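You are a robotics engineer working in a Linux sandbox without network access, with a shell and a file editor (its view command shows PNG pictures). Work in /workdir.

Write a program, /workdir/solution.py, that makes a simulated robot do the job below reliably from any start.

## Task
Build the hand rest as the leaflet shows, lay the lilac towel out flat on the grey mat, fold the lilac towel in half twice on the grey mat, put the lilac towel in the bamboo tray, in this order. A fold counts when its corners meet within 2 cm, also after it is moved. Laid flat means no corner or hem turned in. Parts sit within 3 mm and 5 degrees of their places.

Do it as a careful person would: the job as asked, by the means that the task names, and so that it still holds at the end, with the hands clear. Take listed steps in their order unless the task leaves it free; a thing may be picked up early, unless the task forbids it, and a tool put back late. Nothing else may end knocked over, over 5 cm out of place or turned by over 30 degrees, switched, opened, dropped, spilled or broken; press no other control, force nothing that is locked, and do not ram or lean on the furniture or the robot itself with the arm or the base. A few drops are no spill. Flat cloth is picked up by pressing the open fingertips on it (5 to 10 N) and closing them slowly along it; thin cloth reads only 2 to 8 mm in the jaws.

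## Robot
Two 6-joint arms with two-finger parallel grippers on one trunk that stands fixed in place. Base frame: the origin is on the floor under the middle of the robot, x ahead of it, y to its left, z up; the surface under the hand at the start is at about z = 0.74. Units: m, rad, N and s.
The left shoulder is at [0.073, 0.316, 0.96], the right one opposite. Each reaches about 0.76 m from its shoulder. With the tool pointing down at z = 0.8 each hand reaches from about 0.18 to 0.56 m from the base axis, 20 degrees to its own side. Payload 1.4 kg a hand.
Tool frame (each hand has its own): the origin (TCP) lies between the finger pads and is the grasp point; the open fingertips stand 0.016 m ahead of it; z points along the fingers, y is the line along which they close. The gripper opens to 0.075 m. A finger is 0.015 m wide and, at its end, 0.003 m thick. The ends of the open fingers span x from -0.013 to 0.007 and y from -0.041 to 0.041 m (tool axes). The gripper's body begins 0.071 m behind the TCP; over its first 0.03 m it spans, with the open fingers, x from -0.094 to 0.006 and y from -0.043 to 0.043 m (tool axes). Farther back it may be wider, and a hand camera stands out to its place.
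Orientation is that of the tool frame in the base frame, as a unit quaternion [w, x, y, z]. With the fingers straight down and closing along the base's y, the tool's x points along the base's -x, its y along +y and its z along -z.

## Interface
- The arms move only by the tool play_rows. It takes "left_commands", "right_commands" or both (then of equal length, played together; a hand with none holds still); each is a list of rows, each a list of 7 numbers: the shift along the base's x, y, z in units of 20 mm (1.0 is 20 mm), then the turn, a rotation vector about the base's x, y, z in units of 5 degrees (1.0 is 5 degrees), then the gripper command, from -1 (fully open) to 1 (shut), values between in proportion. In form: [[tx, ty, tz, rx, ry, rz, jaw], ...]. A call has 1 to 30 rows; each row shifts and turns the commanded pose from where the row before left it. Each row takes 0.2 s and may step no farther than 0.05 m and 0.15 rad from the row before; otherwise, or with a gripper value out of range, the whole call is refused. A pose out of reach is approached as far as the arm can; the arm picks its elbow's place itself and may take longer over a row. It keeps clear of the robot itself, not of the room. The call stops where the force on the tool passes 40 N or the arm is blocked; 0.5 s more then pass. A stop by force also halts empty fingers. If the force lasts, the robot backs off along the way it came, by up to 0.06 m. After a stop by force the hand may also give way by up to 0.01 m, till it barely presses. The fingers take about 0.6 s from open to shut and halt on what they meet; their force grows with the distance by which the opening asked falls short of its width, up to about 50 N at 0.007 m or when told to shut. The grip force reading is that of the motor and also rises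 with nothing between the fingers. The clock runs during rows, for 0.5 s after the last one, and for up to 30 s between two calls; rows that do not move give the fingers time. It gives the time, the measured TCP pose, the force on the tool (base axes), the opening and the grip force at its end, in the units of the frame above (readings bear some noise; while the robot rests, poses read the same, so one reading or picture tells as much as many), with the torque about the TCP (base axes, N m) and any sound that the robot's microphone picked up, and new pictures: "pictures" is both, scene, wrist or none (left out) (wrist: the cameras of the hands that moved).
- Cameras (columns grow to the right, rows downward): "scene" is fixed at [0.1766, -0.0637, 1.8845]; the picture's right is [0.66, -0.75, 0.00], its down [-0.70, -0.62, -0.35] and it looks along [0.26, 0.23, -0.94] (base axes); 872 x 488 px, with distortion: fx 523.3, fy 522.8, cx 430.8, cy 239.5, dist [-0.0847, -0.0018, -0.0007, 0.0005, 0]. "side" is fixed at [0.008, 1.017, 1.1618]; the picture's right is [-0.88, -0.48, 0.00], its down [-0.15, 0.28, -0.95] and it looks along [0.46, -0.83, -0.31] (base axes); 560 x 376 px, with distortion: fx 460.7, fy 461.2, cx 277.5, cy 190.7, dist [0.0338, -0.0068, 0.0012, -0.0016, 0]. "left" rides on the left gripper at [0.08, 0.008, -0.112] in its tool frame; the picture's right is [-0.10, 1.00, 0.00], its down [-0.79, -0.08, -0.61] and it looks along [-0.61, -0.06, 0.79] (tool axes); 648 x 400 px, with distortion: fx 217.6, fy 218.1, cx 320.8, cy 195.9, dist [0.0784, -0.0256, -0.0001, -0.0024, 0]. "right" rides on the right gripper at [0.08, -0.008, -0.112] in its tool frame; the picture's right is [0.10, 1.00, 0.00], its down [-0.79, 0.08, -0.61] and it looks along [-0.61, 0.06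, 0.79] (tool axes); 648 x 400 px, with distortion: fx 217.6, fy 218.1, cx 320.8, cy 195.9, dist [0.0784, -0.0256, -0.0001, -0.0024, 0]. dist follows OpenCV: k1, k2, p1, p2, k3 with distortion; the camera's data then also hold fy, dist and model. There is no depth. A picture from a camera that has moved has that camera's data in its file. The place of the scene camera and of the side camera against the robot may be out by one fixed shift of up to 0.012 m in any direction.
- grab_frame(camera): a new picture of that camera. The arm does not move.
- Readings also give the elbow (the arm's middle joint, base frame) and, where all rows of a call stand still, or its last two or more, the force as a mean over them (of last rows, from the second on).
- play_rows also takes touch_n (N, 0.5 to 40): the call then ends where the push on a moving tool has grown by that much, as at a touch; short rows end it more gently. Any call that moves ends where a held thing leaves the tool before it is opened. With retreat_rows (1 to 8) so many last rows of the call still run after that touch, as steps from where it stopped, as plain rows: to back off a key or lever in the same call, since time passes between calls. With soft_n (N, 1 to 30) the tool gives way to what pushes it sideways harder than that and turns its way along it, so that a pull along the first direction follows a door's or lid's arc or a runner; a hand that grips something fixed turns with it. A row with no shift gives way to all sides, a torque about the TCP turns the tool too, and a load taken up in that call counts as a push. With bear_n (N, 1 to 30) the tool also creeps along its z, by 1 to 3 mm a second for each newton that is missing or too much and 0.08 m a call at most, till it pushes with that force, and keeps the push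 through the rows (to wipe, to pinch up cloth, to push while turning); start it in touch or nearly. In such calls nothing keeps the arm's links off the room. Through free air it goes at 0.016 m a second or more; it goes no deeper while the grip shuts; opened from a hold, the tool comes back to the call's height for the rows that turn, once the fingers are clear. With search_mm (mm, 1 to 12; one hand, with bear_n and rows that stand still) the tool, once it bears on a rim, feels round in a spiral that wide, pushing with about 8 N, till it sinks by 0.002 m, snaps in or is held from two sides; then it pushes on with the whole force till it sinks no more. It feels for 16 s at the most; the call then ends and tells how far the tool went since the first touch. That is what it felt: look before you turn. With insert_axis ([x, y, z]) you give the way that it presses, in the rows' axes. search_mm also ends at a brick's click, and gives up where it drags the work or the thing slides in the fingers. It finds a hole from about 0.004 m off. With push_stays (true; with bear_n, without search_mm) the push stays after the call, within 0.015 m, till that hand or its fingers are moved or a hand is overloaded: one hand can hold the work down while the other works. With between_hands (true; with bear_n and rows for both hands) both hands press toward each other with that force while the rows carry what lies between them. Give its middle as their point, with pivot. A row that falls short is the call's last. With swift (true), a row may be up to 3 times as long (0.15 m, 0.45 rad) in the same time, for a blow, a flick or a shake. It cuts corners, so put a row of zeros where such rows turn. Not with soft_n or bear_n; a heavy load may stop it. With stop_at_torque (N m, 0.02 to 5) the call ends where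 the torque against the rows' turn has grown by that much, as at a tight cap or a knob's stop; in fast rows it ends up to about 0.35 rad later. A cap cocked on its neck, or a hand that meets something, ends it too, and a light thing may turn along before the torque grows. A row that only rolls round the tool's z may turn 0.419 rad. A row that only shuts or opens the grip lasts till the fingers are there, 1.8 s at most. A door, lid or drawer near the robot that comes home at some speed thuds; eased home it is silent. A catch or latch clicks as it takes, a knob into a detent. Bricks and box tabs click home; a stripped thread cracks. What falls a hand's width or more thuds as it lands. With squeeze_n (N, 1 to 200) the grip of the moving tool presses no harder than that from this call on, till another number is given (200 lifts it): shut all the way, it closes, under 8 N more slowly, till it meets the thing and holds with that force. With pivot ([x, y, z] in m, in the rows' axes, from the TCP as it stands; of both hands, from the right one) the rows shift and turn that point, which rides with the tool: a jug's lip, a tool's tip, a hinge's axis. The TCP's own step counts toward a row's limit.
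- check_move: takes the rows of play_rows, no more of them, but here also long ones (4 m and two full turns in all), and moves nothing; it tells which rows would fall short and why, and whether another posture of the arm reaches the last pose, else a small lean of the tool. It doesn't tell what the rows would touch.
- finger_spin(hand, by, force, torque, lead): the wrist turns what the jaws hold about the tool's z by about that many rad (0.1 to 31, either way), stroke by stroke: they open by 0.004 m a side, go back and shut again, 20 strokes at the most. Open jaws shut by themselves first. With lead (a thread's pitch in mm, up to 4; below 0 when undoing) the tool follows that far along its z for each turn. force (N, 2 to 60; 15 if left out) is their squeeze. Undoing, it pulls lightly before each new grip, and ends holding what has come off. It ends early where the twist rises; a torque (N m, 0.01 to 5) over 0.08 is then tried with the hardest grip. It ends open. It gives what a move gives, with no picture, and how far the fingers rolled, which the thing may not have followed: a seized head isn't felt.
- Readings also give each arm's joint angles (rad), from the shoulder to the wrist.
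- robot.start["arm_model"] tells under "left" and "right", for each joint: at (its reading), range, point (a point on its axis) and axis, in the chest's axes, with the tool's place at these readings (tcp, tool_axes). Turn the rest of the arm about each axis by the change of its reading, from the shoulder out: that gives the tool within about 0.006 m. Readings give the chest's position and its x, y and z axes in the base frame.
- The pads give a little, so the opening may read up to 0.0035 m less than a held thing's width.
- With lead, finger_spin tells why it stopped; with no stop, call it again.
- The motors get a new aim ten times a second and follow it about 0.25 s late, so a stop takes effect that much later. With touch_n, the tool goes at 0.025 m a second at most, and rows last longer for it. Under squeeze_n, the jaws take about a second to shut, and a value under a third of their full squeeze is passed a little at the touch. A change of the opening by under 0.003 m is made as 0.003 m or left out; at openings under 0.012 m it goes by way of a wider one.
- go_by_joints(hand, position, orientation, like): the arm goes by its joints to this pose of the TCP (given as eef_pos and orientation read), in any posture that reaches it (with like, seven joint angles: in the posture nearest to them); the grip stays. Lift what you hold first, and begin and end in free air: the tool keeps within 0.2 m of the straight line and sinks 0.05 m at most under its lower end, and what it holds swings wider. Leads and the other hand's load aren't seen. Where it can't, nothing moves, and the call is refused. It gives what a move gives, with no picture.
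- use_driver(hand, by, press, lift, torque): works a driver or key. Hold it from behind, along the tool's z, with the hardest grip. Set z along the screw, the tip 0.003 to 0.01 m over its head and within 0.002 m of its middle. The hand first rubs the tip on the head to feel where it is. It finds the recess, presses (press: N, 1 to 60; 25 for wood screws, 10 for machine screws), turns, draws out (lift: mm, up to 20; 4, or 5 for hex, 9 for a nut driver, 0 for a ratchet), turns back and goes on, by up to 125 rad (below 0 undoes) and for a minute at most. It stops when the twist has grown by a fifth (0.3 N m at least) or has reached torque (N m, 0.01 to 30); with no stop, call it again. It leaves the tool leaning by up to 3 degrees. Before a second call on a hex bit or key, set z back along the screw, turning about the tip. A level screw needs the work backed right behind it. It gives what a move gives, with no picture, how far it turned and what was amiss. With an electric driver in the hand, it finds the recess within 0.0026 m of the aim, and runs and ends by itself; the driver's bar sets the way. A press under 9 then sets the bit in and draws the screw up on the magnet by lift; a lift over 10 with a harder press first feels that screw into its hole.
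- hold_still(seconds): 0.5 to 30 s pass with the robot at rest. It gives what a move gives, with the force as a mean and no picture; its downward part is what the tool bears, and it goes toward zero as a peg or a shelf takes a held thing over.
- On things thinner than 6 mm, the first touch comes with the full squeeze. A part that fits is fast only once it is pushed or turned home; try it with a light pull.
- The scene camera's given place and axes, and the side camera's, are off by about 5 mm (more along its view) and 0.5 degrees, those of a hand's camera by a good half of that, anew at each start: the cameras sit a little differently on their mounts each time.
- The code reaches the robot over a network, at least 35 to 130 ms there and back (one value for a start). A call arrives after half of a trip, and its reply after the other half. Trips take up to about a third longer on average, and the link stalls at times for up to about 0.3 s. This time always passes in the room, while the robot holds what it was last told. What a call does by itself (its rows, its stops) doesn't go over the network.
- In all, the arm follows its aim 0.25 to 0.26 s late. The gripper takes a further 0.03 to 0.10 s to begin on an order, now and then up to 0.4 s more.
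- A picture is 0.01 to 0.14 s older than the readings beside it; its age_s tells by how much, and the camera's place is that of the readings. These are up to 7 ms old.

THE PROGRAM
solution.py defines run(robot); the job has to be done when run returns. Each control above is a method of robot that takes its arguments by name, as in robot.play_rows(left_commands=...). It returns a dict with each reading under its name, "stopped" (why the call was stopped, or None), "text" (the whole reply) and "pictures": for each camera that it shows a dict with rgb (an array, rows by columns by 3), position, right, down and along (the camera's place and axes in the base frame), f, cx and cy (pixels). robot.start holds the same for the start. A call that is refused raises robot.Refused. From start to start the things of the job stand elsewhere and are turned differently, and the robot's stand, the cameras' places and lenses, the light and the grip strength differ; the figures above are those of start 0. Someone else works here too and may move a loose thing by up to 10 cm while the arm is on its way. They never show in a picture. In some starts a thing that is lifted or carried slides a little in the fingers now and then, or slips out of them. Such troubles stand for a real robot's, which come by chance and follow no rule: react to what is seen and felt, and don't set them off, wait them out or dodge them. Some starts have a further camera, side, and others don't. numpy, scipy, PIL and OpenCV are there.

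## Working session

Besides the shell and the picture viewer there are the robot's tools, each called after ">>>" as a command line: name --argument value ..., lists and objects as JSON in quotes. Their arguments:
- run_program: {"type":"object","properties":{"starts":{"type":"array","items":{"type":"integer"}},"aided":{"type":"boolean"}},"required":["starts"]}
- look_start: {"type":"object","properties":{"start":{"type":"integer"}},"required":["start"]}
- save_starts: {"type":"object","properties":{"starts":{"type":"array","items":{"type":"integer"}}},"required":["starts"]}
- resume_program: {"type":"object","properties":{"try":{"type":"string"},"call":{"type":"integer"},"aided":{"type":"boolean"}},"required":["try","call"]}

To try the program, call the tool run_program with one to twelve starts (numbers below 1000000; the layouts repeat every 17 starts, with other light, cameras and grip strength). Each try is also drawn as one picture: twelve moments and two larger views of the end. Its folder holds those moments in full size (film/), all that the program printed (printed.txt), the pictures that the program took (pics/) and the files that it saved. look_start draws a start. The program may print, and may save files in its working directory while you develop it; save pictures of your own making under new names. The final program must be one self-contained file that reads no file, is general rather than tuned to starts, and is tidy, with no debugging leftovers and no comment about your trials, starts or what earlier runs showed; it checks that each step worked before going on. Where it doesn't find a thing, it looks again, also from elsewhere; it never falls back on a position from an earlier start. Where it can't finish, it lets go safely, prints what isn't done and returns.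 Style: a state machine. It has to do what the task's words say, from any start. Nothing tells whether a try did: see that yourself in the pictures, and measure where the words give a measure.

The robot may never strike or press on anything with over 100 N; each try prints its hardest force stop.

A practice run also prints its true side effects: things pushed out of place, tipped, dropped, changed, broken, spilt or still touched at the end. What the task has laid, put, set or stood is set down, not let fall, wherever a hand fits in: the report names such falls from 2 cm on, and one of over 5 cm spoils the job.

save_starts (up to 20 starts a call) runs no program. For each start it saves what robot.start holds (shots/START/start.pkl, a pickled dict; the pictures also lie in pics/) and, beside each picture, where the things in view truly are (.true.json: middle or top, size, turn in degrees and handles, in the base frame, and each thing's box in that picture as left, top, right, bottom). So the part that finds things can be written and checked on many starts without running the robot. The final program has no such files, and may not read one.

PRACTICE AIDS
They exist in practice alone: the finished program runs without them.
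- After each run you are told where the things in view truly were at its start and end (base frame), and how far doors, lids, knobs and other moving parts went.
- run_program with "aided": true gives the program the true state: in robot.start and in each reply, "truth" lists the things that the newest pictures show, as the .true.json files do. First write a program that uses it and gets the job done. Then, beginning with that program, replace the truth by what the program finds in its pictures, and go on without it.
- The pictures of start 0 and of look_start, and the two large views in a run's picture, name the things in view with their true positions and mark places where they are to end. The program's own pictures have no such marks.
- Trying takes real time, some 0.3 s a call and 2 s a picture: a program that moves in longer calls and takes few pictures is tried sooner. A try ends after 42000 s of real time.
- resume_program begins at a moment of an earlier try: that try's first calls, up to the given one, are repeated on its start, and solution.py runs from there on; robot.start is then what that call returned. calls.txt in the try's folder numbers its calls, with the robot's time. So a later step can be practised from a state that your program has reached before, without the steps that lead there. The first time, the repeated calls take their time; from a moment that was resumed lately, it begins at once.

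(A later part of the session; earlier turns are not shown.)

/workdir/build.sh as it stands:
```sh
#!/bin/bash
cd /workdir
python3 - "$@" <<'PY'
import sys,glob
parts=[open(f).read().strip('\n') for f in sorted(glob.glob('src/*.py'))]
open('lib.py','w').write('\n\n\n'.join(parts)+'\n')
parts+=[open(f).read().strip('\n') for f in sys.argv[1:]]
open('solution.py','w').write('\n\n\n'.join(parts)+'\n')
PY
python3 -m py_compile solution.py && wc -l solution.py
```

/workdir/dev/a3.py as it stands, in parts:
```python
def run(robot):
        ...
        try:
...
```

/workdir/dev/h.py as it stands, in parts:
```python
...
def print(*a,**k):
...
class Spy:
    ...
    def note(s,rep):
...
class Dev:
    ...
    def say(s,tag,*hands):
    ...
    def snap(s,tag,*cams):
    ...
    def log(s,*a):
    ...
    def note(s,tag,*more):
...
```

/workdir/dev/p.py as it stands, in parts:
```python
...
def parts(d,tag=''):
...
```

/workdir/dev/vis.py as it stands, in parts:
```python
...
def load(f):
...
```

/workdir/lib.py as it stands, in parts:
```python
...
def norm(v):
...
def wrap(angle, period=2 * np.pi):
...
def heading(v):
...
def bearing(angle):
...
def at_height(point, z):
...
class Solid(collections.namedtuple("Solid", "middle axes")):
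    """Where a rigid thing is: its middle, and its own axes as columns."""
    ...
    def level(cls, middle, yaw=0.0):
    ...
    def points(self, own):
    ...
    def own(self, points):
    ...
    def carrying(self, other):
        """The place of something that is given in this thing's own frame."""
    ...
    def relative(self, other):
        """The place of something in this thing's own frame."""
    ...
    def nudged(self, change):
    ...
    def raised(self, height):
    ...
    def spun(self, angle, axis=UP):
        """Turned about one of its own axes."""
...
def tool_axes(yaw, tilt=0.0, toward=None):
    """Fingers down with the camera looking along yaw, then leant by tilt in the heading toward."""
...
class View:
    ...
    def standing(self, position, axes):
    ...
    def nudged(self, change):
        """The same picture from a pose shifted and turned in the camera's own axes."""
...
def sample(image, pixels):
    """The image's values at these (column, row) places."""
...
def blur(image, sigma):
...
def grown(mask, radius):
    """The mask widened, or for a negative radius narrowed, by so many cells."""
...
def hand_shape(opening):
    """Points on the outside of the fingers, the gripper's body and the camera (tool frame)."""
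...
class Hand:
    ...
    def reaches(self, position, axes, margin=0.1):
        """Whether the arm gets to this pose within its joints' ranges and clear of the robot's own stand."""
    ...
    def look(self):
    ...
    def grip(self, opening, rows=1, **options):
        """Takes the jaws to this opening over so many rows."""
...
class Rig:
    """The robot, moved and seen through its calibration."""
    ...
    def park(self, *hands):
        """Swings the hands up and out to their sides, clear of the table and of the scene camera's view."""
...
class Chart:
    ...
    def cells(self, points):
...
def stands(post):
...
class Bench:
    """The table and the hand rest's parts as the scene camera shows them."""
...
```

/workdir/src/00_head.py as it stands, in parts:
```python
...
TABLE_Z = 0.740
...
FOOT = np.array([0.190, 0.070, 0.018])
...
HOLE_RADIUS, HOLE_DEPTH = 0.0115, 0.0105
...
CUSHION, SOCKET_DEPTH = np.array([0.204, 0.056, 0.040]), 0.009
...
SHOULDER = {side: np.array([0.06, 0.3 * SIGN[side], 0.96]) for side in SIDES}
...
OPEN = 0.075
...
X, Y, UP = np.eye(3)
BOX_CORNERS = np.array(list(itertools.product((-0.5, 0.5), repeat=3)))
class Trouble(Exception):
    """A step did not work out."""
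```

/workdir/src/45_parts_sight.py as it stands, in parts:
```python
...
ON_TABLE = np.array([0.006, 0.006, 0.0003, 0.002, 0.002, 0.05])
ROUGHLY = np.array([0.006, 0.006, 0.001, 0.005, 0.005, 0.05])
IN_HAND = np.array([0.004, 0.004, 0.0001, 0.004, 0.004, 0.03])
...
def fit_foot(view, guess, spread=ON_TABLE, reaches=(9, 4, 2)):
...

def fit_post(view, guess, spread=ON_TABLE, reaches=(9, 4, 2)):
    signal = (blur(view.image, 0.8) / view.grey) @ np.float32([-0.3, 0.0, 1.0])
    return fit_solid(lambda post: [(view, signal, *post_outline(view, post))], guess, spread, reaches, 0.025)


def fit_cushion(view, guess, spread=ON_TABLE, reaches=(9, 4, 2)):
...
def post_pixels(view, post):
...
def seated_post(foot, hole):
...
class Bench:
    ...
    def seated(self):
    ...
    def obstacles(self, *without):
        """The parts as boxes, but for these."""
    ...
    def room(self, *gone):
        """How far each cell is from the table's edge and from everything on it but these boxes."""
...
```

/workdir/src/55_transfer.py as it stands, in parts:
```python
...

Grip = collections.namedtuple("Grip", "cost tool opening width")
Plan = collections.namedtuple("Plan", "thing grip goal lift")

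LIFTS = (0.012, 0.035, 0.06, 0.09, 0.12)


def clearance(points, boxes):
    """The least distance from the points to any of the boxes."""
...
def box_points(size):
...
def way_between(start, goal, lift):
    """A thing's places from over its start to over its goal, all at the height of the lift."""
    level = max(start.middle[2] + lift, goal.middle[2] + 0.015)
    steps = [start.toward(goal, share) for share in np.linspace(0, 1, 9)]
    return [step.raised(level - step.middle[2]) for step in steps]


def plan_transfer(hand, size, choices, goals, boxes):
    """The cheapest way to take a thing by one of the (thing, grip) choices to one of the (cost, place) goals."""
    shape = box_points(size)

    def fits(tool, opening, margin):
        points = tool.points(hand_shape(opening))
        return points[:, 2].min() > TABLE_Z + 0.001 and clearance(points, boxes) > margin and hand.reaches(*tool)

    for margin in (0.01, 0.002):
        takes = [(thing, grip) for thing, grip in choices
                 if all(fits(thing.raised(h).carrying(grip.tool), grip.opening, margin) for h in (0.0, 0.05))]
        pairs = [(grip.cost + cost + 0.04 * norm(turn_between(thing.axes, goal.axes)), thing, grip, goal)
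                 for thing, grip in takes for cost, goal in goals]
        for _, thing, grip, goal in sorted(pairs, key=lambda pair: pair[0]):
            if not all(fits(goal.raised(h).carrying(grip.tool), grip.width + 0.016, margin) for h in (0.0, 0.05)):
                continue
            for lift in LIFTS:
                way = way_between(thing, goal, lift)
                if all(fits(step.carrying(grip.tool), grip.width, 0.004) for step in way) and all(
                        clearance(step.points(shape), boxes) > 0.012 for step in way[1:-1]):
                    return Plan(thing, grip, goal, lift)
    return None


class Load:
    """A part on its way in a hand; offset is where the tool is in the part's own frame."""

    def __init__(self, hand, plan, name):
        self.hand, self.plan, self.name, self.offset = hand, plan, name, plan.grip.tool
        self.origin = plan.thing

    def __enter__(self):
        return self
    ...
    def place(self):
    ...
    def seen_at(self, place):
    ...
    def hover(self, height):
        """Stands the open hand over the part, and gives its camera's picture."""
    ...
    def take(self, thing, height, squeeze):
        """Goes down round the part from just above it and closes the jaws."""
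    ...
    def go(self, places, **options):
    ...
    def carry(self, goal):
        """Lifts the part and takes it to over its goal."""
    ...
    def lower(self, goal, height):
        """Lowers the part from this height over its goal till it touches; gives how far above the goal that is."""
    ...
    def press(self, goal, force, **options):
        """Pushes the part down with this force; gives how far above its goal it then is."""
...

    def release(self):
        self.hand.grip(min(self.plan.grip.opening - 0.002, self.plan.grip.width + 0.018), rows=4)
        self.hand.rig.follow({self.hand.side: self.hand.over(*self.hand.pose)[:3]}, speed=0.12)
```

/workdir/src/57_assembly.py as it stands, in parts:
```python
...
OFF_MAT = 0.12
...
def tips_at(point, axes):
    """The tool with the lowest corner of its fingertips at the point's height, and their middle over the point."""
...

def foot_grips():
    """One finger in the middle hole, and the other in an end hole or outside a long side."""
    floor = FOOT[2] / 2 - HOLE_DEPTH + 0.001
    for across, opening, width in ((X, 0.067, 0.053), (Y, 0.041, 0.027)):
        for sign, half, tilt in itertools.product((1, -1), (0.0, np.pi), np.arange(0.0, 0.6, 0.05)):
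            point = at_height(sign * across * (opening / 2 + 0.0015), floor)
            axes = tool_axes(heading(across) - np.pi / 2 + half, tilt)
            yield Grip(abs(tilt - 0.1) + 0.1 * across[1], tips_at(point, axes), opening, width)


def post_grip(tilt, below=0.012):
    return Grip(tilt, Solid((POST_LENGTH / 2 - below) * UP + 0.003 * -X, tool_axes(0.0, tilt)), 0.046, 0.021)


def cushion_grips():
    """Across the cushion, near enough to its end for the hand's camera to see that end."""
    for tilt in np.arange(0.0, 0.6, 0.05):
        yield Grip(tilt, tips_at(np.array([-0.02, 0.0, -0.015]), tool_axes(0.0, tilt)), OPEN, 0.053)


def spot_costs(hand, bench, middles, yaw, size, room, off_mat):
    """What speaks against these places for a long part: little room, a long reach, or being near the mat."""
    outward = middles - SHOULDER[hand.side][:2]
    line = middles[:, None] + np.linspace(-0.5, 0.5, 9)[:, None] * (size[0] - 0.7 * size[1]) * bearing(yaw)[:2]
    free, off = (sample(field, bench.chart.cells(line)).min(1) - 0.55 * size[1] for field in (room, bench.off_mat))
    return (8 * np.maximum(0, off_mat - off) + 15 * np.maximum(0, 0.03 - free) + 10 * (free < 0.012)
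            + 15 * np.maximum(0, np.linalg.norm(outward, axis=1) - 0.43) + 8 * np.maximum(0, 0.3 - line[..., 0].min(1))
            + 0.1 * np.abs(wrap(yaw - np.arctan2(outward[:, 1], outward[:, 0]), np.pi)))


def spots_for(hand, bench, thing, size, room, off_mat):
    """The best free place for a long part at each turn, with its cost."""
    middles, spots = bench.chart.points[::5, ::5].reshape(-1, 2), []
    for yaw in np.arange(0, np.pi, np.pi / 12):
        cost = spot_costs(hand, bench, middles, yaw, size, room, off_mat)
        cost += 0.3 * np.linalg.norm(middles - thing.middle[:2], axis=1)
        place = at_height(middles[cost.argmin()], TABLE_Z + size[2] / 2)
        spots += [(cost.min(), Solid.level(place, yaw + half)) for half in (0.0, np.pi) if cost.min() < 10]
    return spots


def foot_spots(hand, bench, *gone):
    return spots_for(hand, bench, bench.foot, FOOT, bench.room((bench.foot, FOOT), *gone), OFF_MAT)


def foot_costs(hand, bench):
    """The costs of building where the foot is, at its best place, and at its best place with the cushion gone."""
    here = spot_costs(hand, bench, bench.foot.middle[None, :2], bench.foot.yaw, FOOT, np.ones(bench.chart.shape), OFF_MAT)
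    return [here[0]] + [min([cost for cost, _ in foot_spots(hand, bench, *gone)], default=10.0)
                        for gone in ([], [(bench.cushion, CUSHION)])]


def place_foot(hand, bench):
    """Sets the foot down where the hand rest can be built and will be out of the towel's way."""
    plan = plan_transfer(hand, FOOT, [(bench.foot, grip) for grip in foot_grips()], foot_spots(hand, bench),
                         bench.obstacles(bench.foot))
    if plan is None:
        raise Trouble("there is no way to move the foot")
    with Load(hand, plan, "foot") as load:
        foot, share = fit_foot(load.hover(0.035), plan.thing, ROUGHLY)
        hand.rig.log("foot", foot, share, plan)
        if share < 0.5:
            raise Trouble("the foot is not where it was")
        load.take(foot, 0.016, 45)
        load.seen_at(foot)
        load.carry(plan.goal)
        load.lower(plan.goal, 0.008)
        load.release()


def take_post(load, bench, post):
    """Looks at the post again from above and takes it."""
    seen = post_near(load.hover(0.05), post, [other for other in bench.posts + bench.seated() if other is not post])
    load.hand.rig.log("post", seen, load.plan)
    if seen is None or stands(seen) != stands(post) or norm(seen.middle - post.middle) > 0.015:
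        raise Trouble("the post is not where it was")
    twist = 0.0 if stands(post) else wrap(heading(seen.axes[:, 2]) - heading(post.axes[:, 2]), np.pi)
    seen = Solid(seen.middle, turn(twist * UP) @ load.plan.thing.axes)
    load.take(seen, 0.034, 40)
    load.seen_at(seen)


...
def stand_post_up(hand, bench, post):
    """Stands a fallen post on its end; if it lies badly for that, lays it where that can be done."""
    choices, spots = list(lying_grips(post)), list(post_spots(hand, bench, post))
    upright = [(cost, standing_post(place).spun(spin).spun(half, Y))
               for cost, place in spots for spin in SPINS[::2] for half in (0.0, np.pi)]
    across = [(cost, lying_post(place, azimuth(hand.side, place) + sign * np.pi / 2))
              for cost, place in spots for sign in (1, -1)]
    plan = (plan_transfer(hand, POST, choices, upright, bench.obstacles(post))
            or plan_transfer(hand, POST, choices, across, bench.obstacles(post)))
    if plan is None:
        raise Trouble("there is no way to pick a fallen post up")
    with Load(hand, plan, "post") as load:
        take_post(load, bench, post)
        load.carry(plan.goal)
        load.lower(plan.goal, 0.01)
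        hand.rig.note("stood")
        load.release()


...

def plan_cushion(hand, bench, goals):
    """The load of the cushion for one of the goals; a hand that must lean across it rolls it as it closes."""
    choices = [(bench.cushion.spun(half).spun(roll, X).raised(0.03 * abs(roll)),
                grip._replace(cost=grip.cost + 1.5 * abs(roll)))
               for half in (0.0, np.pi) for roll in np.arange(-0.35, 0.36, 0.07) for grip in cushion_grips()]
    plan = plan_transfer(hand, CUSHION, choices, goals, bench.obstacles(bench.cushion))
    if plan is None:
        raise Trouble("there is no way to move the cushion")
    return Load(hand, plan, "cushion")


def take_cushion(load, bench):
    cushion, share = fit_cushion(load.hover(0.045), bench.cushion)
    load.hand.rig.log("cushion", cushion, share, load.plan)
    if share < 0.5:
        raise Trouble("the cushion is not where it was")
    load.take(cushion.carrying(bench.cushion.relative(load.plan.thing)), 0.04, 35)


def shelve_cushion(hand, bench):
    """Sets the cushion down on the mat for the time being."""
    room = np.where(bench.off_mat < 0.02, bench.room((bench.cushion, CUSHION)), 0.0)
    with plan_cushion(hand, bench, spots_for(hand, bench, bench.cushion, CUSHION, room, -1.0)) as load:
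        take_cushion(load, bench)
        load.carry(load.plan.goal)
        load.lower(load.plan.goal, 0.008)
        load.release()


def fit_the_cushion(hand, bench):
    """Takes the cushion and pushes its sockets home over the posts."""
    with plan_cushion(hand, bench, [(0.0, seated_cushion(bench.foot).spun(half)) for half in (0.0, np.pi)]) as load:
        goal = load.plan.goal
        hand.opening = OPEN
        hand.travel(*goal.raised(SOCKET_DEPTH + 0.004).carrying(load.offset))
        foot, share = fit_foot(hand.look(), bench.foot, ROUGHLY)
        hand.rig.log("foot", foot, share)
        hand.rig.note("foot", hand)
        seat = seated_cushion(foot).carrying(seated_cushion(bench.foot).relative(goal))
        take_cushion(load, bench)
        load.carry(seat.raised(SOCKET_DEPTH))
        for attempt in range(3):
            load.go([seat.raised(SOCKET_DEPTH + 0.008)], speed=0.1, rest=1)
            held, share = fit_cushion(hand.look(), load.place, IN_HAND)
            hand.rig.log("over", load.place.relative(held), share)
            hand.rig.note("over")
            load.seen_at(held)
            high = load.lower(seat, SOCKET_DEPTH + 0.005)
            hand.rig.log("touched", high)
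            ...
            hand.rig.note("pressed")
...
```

View /workdir/my/a.png

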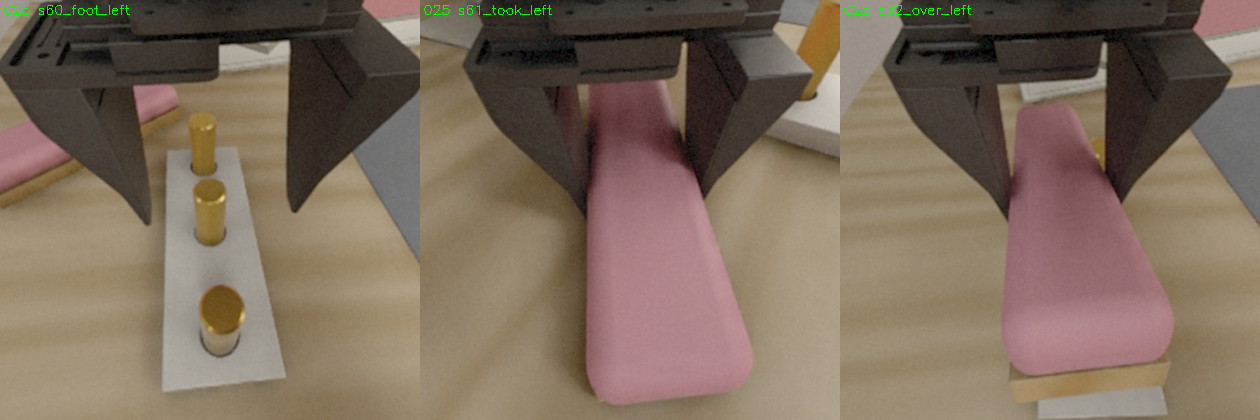

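```bash
cd /workdir && python3 - <<'EOF'
def sub(f,a,b):
    s=open(f).read(); assert a in s,(f,a); open(f,'w').write(s.replace(a,b))
f='src/55_transfer.py'
sub(f,'goal.middle[2] + 0.015)','goal.middle[2] + min(lift, 0.015))')
sub(f,'def plan_transfer(hand, size, choices, goals, boxes):','def plan_transfer(hand, size, choices, goals, boxes, lifts=LIFTS):')
sub(f,'''            for lift in LIFTS:
                way = way_between(thing, goal, lift)
                if all(fits(step.carrying(grip.tool), grip.width, 0.004) for step in way) and all(
                        clearance(step.points(shape), boxes) > 0.012 for step in way[1:-1]):
                    return Plan(thing, grip, goal, lift)''','''            for lift in lifts:
                way = way_between(thing, goal, lift)
                if all(fits(step.carrying(grip.tool), grip.width, 0.004) for step in way) and all(
                        clearance(step.points(shape), boxes) > margin + 0.003 for step in way[1:-1]):
                    return Plan(thing, grip, goal, lift)''')
sub(f,'''    def release(self):''','''    def fit_into(self, seat, depth, aside, sight):
        """Pushes the part home in a seat so deep; sight(seat, height) tells where the seat is from above it."""
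        rim = seat.raised(depth).nudged(np.r_[aside, 0, 0, 0])
        self.lower(rim, 0.012)
        rim_height = self.press(rim, 6) + 0.0015
        self.seen_at(self.place.raised(-rim_height))
        self.hand.rig.log("rim", rim_height)
        for nudge in NUDGES:
            self.go([self.place.raised(0.008), seat.raised(depth + 0.012)], speed=0.08, rest=1)
            seat = sight(seat)
            aim = Solid(seat.points(nudge), seat.axes)
            self.lower(aim, depth + 0.005)
            high = self.press(aim, 7)
            if high < depth - 0.004:
                high = self.press(aim, 16)
            self.hand.rig.log("pressed", high, self.place.middle - seat.middle)
            self.hand.rig.note("pressed")
            if -0.012 < high < 0.002:
                return self.release()
        raise Trouble("the %s would not go home" % self.name)

    def release(self):''')
sub(f,'''sight(seat, height) tells where the seat is from above it."""
        rim''','''sight(seat) finds the seat anew from just above it.

        The part is first set on the rim beside the seat, so that how far it sinks is known by feel."""
        rim''')
sub(f,'LIFTS = (0.012, 0.035, 0.06, 0.09, 0.12)\n','''LIFTS = (0.012, 0.035, 0.06, 0.09, 0.12)
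NUDGES = 0.003 * np.array([[0, 0, 0], [0, 0, 0], [1, 0, 0], [-1, 0, 0], [0, 1, 0], [0, -1, 0]])
''')
f='src/45_parts_sight.py'
sub(f,'''def fit_post(view, guess, spread=ON_TABLE, reaches=(9, 4, 2)):
    signal = (blur(view.image, 0.8) / view.grey) @ np.float32([-0.3, 0.0, 1.0])
''','''def fit_post(view, guess, spread=ON_TABLE, reaches=(9, 4, 2), on_wood=True):
    signal = (blur(view.image, 0.8) / view.grey) @ np.float32([-0.3 if on_wood else -0.95, 0.0, 1.0])
''')
f='src/57_assembly.py'
s=open(f).read()
a=s.index('def foot_grips'); b=s.index('def post_grip')
s=s[:a]+'''def foot_grips():
    """One finger in the middle hole, and the other in an end hole or outside a long side."""
    for across, opening, width in ((X, 0.067, 0.051), (Y, 0.041, 0.027)):
        for sign, half, tilt in itertools.product((1, -1), (0.0, np.pi), np.arange(0.0, 0.6, 0.05)):
            point = at_height(sign * across * (opening / 2 + 0.0015), FOOT[2] / 2 - 0.008)
            axes = tool_axes(heading(across) - np.pi / 2 + half, tilt)
            yield Grip(abs(tilt - 0.1) + 0.1 * across[1], tips_at(point, axes), opening, width)


'''+s[b:]
a=s.index('def cushion_grips'); b=s.index('def take_post')
s=s[:a]+'''def cushion_grips():
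    """Across the cushion's middle, where it has no leaning to tip in the fingers."""
    for tilt in np.arange(0.0, 0.6, 0.05):
        axes = tool_axes(0.0, tilt)
        yield Grip(tilt, Solid(-0.003 * X + 0.002 * UP, axes), OPEN, 0.053)


def spine(middles, yaw, size):
    """Points along the middle line of a long part, for each of its places."""
    return middles[:, None] + np.linspace(-0.5, 0.5, 9)[:, None] * (size[0] - 0.7 * size[1]) * bearing(yaw)[:2]


def least_on(bench, field, middles, yaw, size):
    """The least that a field of distances leaves beside a long part, for each of its places."""
    return sample(field, bench.chart.cells(spine(middles, yaw, size))).min(1) - 0.55 * size[1]


def spot_costs(hand, bench, middles, yaw, size, off_mat):
    """What speaks against these places for a long part: being near the mat, or too far or too near for the arm."""
    outward = middles - SHOULDER[hand.side][:2]
    crowding = np.maximum(0, off_mat - least_on(bench, bench.off_mat, middles, yaw, size))
    return (100 * crowding ** 2 + 15 * np.maximum(0, np.linalg.norm(outward, axis=1) - 0.44)
            + 8 * np.maximum(0, 0.28 - spine(middles, yaw, size)[..., 0].min(1))
            + 0.1 * np.abs(wrap(yaw - np.arctan2(outward[:, 1], outward[:, 0]), np.pi)))


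def spots_for(hand, bench, thing, size, room, off_mat, sliding=False):
    """The best free place for a long part at each turn, with its cost; when sliding, with a free way there."""
    middles, spots = bench.chart.points[::4, ::4].reshape(-1, 2), []
    shift = middles - thing.middle[:2]
    for twist in np.linspace(-np.pi / 2, np.pi / 2, 13):
        free = least_on(bench, room, middles, thing.yaw + twist, size)
        cost = (spot_costs(hand, bench, middles, thing.yaw + twist, size, off_mat) + 10 * (free < 0.012)
                + 12 * np.maximum(0, 0.03 - free) + 0.3 * np.linalg.norm(shift, axis=1))
        for share in np.linspace(0.2, 0.85, 5) if sliding else []:
            cost += 10 * (least_on(bench, room, middles - (1 - share) * shift, thing.yaw + share * twist, size) < 0.005)
        if cost.min() < 10:
            spots.append((cost.min(), Solid.level(at_height(middles[cost.argmin()], thing.middle[2]), thing.yaw + twist)))
    return spots


def foot_spots(hand, bench, *gone):
    return spots_for(hand, bench, bench.foot, FOOT, bench.room((bench.foot, FOOT), *gone), OFF_MAT, sliding=True)


def foot_costs(hand, bench):
    """The costs of building where the foot is, at its best place, and at its best place with the cushion gone."""
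    here = spot_costs(hand, bench, bench.foot.middle[None, :2], bench.foot.yaw, FOOT, OFF_MAT)[0]
    return [here] + [min([cost for cost, _ in foot_spots(hand, bench, *gone)], default=10.0)
                     for gone in ([], [(bench.cushion, CUSHION)])]


def slide_foot(hand, bench):
    """Slides the foot to where the hand rest can be built and will be out of the towel's way."""
    plan = plan_transfer(hand, FOOT, [(bench.foot, grip) for grip in foot_grips()], foot_spots(hand, bench),
                         bench.obstacles(bench.foot), lifts=[0.003])
    if plan is None:
        raise Trouble("there is no way to move the foot")
    with Load(hand, plan, "foot") as load:
        foot, share = fit_foot(load.hover(0.035), plan.thing, ROUGHLY)
        hand.rig.log("foot", foot, share, plan)
        if share < 0.5:
            raise Trouble("the foot is not where it was")
        load.take(foot, 0.016, 25)
        load.seen_at(Solid(at_height(load.place.middle, plan.thing.middle[2]), foot.axes))
        load.carry(plan.goal)
        load.go([plan.goal])
        load.release()


'''+s[b:]
a=s.index('    with Load(hand, plan, "post") as load:\n        take_post(load, bench, post)\n        load.carry(plan.goal.raised(HOLE_DEPTH))'); b=s.index('def plan_cushion')
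s=s[:a]+'''
    def sight(seat):
        view = hand.look()
        held = fit_post(view, load.place, IN_HAND, on_wood=False)[0]
        blind = view.standing(view.position, view.axes)
        for other in [held] + bench.seated():
            blind.hidden = blind.hidden | grown(post_pixels(view, other), 2)
        foot, share = fit_foot(blind, bench.foot.nudged(np.r_[seat.middle - plan.goal.middle, 0, 0, 0]), ROUGHLY)
        if share < 0.45:
            raise Trouble("the foot is not where it was")
        found = Solid(seated_post(foot, hole).middle, seat.axes)
        held = fit_post(view, held.raised(found.middle[2] - seat.middle[2]), IN_HAND, on_wood=False)[0]
        hand.rig.log("over", foot, share, load.place.relative(held))
        hand.rig.note("over")
        load.seen_at(Solid(held.middle, load.place.axes))
        return found

    with Load(hand, plan, "post") as load:
        take_post(load, bench, post)
        aside = bench.foot.axes[:, 1] * np.copysign(0.016, bench.foot.own(SHOULDER[hand.side])[1])
        load.carry(plan.goal.nudged(np.r_[aside + HOLE_DEPTH * UP, 0, 0, 0]))
        load.fit_into(plan.goal, HOLE_DEPTH, aside, sight)


'''+s[b:]
s=s.replace('''    load.take(cushion.carrying(bench.cushion.relative(load.plan.thing)), 0.04, 35)
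''','''    thing = cushion.carrying(bench.cushion.relative(load.plan.thing))
    load.take(thing, 0.04, 45)
    along = thing.axes[:, 0]
    load.seen_at(load.place.nudged(np.r_[along * (along @ (thing.middle - load.place.middle)), 0, 0, 0]))
''')
a=s.index('        load.carry(seat.raised(SOCKET_DEPTH))')
s=s[:a]+'''        aside = 0.009 * seat.axes[:, 1]
        load.carry(seat.nudged(np.r_[aside + SOCKET_DEPTH * UP, 0, 0, 0]))
        hand.rig.note("carried")

        def sight(seat):
            held, share = fit_cushion(hand.look(), load.place, IN_HAND)
            hand.rig.log("over", load.place.relative(held), share)
            hand.rig.note("over")
            change = load.place.relative(held)
            load.seen_at(load.place.carrying(Solid.level(change.middle * Y, change.yaw)))
            return seat

        load.fit_into(seat, SOCKET_DEPTH, aside, sight)
'''
open(f,'w').write(s)
EOF
sed -i 's/place_foot/slide_foot/' dev/a3.py; ./build.sh dev/h.py dev/p.py dev/a3.py; cat dev/t_plan.py
```

```text
1794 solution.py
from vis import *
import time
S=pickle.load(open('/workdir/my/set.pkl','rb'))
class R: start={}
h=Rig(R).left
for k,s in S.items():
    b=Bench(s['scene'],s['mat']); t=time.time()
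    sp=foot_spots(h,b); p=plan_transfer(h,FOOT,[(b.foot,g) for g in foot_grips()],sp,b.obstacles(b.foot))
    if p: print(k,f'{time.time()-t:.1f}s',(p.thing.middle*1000).round(),'->',(p.goal.middle*1000).round(),round(np.degrees(p.goal.yaw)),'lift',p.lift,'cost',round(p.grip.cost,2),p.grip.width,'spot cost',[round(c,2) for c,g in sp if g is p.goal],'gap',round(p.goal.points(BOX_CORNERS*FOOT)[:,1].min()-s['mat'][1]-0.19,3))
    else: print(k,None,len(sp))
    sp=foot_spots(h,b,(b.cushion,CUSHION)); c,g=min(sp,key=lambda x:x[0]); print('      without cushion',cushion_is_in_the_way(h,b),round(c,2),(g.middle*1000).round())
    if cushion_is_in_the_way(h,b):
        room = np.where(b.off_mat < 0.02, b.room((b.cushion, CUSHION)), 0.0)
        p = plan_cushion(h, b, spots_for(h, b, b.cushion, CUSHION, room, -1.0)).plan; print('      shelve',(p.goal.middle*1000).round(),p.lift,p.grip.cost)
```

```bash
cd /workdir && cat > dev/t_plan.py <<'EOF'
from vis import *
import time
S=pickle.load(open('/workdir/my/set.pkl','rb'))
class R: start={}
h=Rig(R).left
for k,s in S.items():
    b=Bench(s['scene'],s['mat']); t=time.time(); c=foot_costs(h,b); t1=time.time()-t
    gap=lambda f:round(f.points(BOX_CORNERS*FOOT)[:,1].min()-s['mat'][1]-0.19,3)
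    sp=foot_spots(h,b); p=plan_transfer(h,FOOT,[(b.foot,g) for g in foot_grips()],sp,b.obstacles(b.foot),[0.003])
    print(k,np.round(c,2),f'{t1:.1f}s {time.time()-t:.1f}s',(b.foot.middle[:2]*1000).round(),round(np.degrees(b.foot.yaw)),gap(b.foot),end=' ')
    if p: print('->',(p.goal.middle[:2]*1000).round(),round(np.degrees(p.goal.yaw)),'cost',round(p.grip.cost,2),p.grip.width,'spot',[round(float(c),2) for c,g in sp if g is p.goal],'gap',gap(p.goal))
    else: print(None,len(sp))
EOF
python3 dev/t_plan.py
```

```text
0 [1.73 0.6  0.2 ] 0.4s 0.8s [498. 343.] 21 -0.013 -> [409. 401.] -9 cost 0.0 0.051 spot [0.6] gap 0.062
1 [2.19 1.09 0.39] 0.4s 0.6s [498. 267.] 9 -0.027 -> [445. 321.] 9 cost 0.0 0.051 spot [1.09] gap 0.027
2 [1.85 0.1  0.1 ] 0.3s 0.5s [388. 237.] 84 0.0 -> [434. 371.] 39 cost 0.0 0.051 spot [0.1] gap 0.145
3 [3.19 1.33 0.25] 0.3s 0.5s [642. 447.] 78 0.045 -> [501. 365.] 3 cost 0.4 0.051 spot [1.33] gap 0.024
5 [2.65 2.05 2.05] 0.3s 0.6s [499. 216.] 145 -0.051 -> [477. 176.] 160 cost 0.0 0.051 spot [2.53] gap -0.073
6 [3.61 1.34 0.55] 0.3s 0.5s [564. 250.] 123 -0.087 -> [568. 374.] -177 cost 0.0 0.051 spot [1.34] gap 0.097
8 [3.5  1.59 0.07] 0.4s 0.7s [539. 170.] 83 -0.087 -> [575. 235.] 8 cost 0.05 0.051 spot [2.23] gap 0.028
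9 [2.61 0.05 0.05] 0.4s 0.7s [352. 193.] 38 -0.067 -> [360. 334.] 8 cost 0.0 0.051 spot [0.05] gap 0.112
10 [2.61 0.6  0.05] 0.4s 0.7s [421. 194.] 109 -0.062 -> [487. 255.] -176 cost 0.0 0.051 spot [0.6] gap 0.059
11 [2.34 0.04 0.04] 0.4s 0.6s [556. 277.] 46 -0.001 -> [491. 370.] 16 cost 0.0 0.051 spot [0.05] gap 0.124
15 [4.04 2.15 1.05] 0.4s 0.6s [593. 374.] 45 -0.064 -> [576. 434.] 0 cost 0.1 0.051 spot [2.15] gap 0.052
16 [1.88 0.97 0.96] 0.4s 0.6s [540. 427.] 174 0.022 -> [501. 485.] 174 cost 0.0 0.051 spot [0.97] gap 0.08
```

```bash
cd /workdir && python3 - <<'EOF'
def sub(f,a,b):
    s=open(f).read(); assert a in s,(f,a); open(f,'w').write(s.replace(a,b))
f='src/55_transfer.py'
s=open(f).read()
a=s.index('Grip = coll'); b=s.index('NUDGES =')
s=s[:a]+'''LIFTS = (0.004, 0.012, 0.035, 0.06, 0.09, 0.12)
Grip = collections.namedtuple("Grip", "cost tool opening width lifts", defaults=[LIFTS[1:]])
Plan = collections.namedtuple("Plan", "cost thing grip goal lift")
'''+s[b:]
a=s.index('def plan_transfer'); b=s.index('class Load')
s=s[:a]+'''def plan_transfer(hand, size, choices, goals, boxes):
    """The cheapest way to take a thing by one of the (thing, grip) choices to one of the (cost, place) goals."""
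    shape = box_points(size)

    def fits(tool, opening, margin):
        points = tool.points(hand_shape(opening))
        return hand.reaches(*tool) and points[:, 2].min() > TABLE_Z + 0.001 and clearance(points, boxes) > margin

    def stands_at(place, grip, opening, margin):
        return all(fits(place.raised(height).carrying(grip.tool), opening, margin) for height in (0.0, 0.05))

    def passes(plan, margin):
        way = way_between(plan.thing, plan.goal, plan.lift)
        return (stands_at(plan.goal, plan.grip, plan.grip.width + 0.016, margin)
                and all(clearance(step.points(shape), boxes) > margin + 0.003 for step in way[1:-1])
                and all(fits(step.carrying(plan.grip.tool), plan.grip.width, 0.004) for step in way))

    plans = []
    for margin, penalty in ((0.01, 0.0), (0.002, 0.5)):
        takes = [(thing, grip) for thing, grip in choices if stands_at(thing, grip, grip.opening, margin)]
        for (thing, grip), (cost, goal) in itertools.product(takes, goals):
            cost += penalty + grip.cost + 0.04 * np.arccos(np.clip(np.sum(thing.axes * goal.axes) / 2 - 0.5, -1, 1))
            plans += [(Plan(cost + 4 * lift, thing, grip, goal, lift), margin) for lift in grip.lifts]
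    return next((plan for plan, margin in sorted(plans, key=lambda pair: pair[0].cost) if passes(plan, margin)), None)


'''+s[b:]
open(f,'w').write(s)
f='src/57_assembly.py'
s=open(f).read()
a=s.index('def foot_grips'); b=s.index('def post_grip')
s=s[:a]+'''def foot_grips():
    """Across the foot's middle; or, only to slide it, by the middle hole and an end hole or a long side."""
    for half, tilt in itertools.product((0.0, np.pi), np.arange(0.0, 0.6, 0.05)):
        yield Grip(0.5 * tilt + 0.1, tips_at(-0.004 * UP, tool_axes(half, tilt)), OPEN, 0.069, LIFTS)
        for (across, opening, width), sign in itertools.product(((X, 0.067, 0.051), (Y, 0.041, 0.027)), (1, -1)):
            point = at_height(sign * across * (opening / 2 + 0.0015), FOOT[2] / 2 - 0.008)
            tool = tips_at(point, tool_axes(heading(across) - np.pi / 2 + half, tilt))
            yield Grip(0.5 * abs(tilt - 0.1) + 0.1 * across[1], tool, opening, width, LIFTS[:1])


'''+s[b:]
a=s.index('def foot_spots'); b=s.index('def take_post')
s=s[:a]+'''def foot_spots(hand, bench, sliding, *gone):
    return spots_for(hand, bench, bench.foot, FOOT, bench.room((bench.foot, FOOT), *gone), OFF_MAT, sliding)


def foot_cost(hand, bench, foot):
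    return spot_costs(hand, bench, foot.middle[None, :2], foot.yaw, FOOT, OFF_MAT)[0]


def cushion_is_in_the_way(hand, bench):
    """Whether the foot would find a much better place if the cushion were gone."""
    now, then = (min([cost for cost, _ in foot_spots(hand, bench, False, *gone)], default=10.0)
                 for gone in ([], [(bench.cushion, CUSHION)]))
    return then < min(now, foot_cost(hand, bench, bench.foot)) - 0.4


def plan_foot(hand, bench):
    """A move that takes the foot to a place clearly better for building and for the towel; None if there is none."""
    here = foot_cost(hand, bench, bench.foot)
    spots = [(cost, spot) for sliding in (True, False) for cost, spot in foot_spots(hand, bench, sliding)
             if cost < here - 0.3]
    return plan_transfer(hand, FOOT, [(bench.foot, grip) for grip in foot_grips()], spots, bench.obstacles(bench.foot))


def move_foot(hand, plan):
    with Load(hand, plan, "foot") as load:
        foot, share = fit_foot(load.hover(0.024), plan.thing, ROUGHLY)
        hand.rig.log("foot", foot, share, plan)
        if share < 0.5:
            raise Trouble("the foot is not where it was")
        load.take(foot, 0.018, 25 if plan.lift < 0.01 else 200)
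        load.seen_at(Solid(at_height(load.place.middle, plan.thing.middle[2]), foot.axes))
        load.carry(plan.goal)
        hand.rig.note("carried")
        load.lower(plan.goal, min(plan.lift, 0.008))
        load.release()


'''+s[b:]
s=s.replace('''    with plan_cushion(hand, bench, spots_for(hand, bench, bench.cushion, CUSHION, room, -1.0)) as load:''','''    spots = spots_for(hand, bench, bench.cushion, CUSHION, room, -1.0)
    with plan_cushion(hand, bench, [(cost, spot.spun(half)) for cost, spot in spots for half in (0.0, np.pi)]) as load:''')
open(f,'w').write(s)
sub('src/55_transfer.py','self.hand.grip(min(self.plan.grip.opening - 0.002, self.plan.grip.width + 0.018), rows=4)','self.hand.grip(min(self.plan.grip.opening, self.plan.grip.width + 0.016), rows=4)')
EOF
cat > dev/a3.py <<'EOF'
def run(robot):
    d=Dev(robot); rig=d.rig; h=rig.left; note=rig.note; moves=0
    def nt(tag,*m): note(tag,*m); parts(d)
    rig.note=nt
    for step in range(12):
        rig.park(); b=Bench(d.snap('b','scene'),d.mat); print('CALL',d.spy.n,b.filled,[int(stands(p)) for p in b.posts]); parts(d)
        try:
            free=not any(b.filled) and moves<4
            if free and cushion_is_in_the_way(h,b): shelve_cushion(h,b)
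            elif free and (plan:=plan_foot(h,b)): moves+=1; move_foot(h,plan)
            elif not all(b.filled):
                p=min(b.posts,key=lambda p:norm(p.middle-b.foot.middle))
                (fit_one_post if stands(p) else stand_post_up)(h,b,p)
            else:
                fit_the_cushion(h,b); rig.park(); d.snap('end','scene'); parts(d,'END'); return
        except Trouble as e:
            print('TROUBLE',e); d.snap('trouble','left'); d.say('',h)
EOF
./build.sh dev/h.py dev/p.py dev/a3.py; cat > dev/t_plan.py <<'EOF'
from vis import *
import time
S=pickle.load(open('/workdir/my/set.pkl','rb'))
class R: start={}
h=Rig(R).left
for k,s in S.items():
    b=Bench(s['scene'],s['mat']); t=time.time(); c=cushion_is_in_the_way(h,b); t1=time.time()-t
    gap=lambda f:round(f.points(BOX_CORNERS*FOOT)[:,1].min()-s['mat'][1]-0.19,3)
    p=plan_foot(h,b)
    print(k,c,f'{t1:.1f}s {time.time()-t:.1f}s',(b.foot.middle[:2]*1000).round(),round(np.degrees(b.foot.yaw)),gap(b.foot),end=' ')
    if p: print('->',(p.goal.middle[:2]*1000).round(),round(np.degrees(p.goal.yaw)),'cost',round(p.cost,2),p.grip.width,'lift',p.lift,'spot',round(foot_cost(h,b,p.goal),2),'gap',gap(p.goal))
    else: print(None)
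EOF
python3 dev/t_plan.py
```

```text
1804 solution.py
0 False 0.1s 1.2s [498. 343.] 21 -0.013 -> [373. 605.] 21 cost 0.47 0.069 lift 0.06 spot 0.04 gap 0.249
1 False 0.2s 1.4s [498. 267.] 9 -0.027 -> [409. 561.] 39 cost 0.58 0.069 lift 0.09 spot 0.0 gap 0.229
2 False 0.1s 0.5s [388. 237.] 84 0.0 -> [434. 371.] 39 cost 0.14 0.051 lift 0.004 spot 0.05 gap 0.145
3 True 0.1s 0.3s [642. 447.] 78 0.045 -> [501. 365.] 3 cost 1.6 0.051 lift 0.004 spot 1.07 gap 0.024
5 False 0.1s 1.3s [499. 216.] 145 -0.051 -> [393. 452.] -155 cost 0.58 0.069 lift 0.09 spot 0.0 gap 0.196
6 False 0.2s 1.2s [564. 250.] 123 -0.087 -> [388. 554.] -147 cost 0.74 0.069 lift 0.09 spot 0.01 gap 0.235
8 False 0.1s 1.0s [539. 170.] 83 -0.087 -> [431. 523.] 173 cost 0.58 0.069 lift 0.06 spot 0.07 gap 0.317
9 False 0.1s 0.4s [352. 193.] 38 -0.067 -> [360. 334.] 8 cost 0.09 0.051 lift 0.004 spot 0.01 gap 0.112
10 False 0.1s 1.0s [421. 194.] 109 -0.062 -> [487. 255.] -176 cost 0.67 0.051 lift 0.004 spot 0.42 gap 0.059
11 False 0.1s 0.4s [556. 277.] 46 -0.001 -> [491. 370.] 16 cost 0.08 0.051 lift 0.004 spot 0.01 gap 0.124
15 True 0.1s 0.6s [593. 374.] 45 -0.064 -> [408. 662.] 135 cost 1.94 0.069 lift 0.06 spot 1.09 gap 0.224
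16 False 0.1s 0.9s [540. 427.] 174 0.022 -> [321. 653.] -126 cost 0.76 0.069 lift 0.09 spot 0.0 gap 0.194
```

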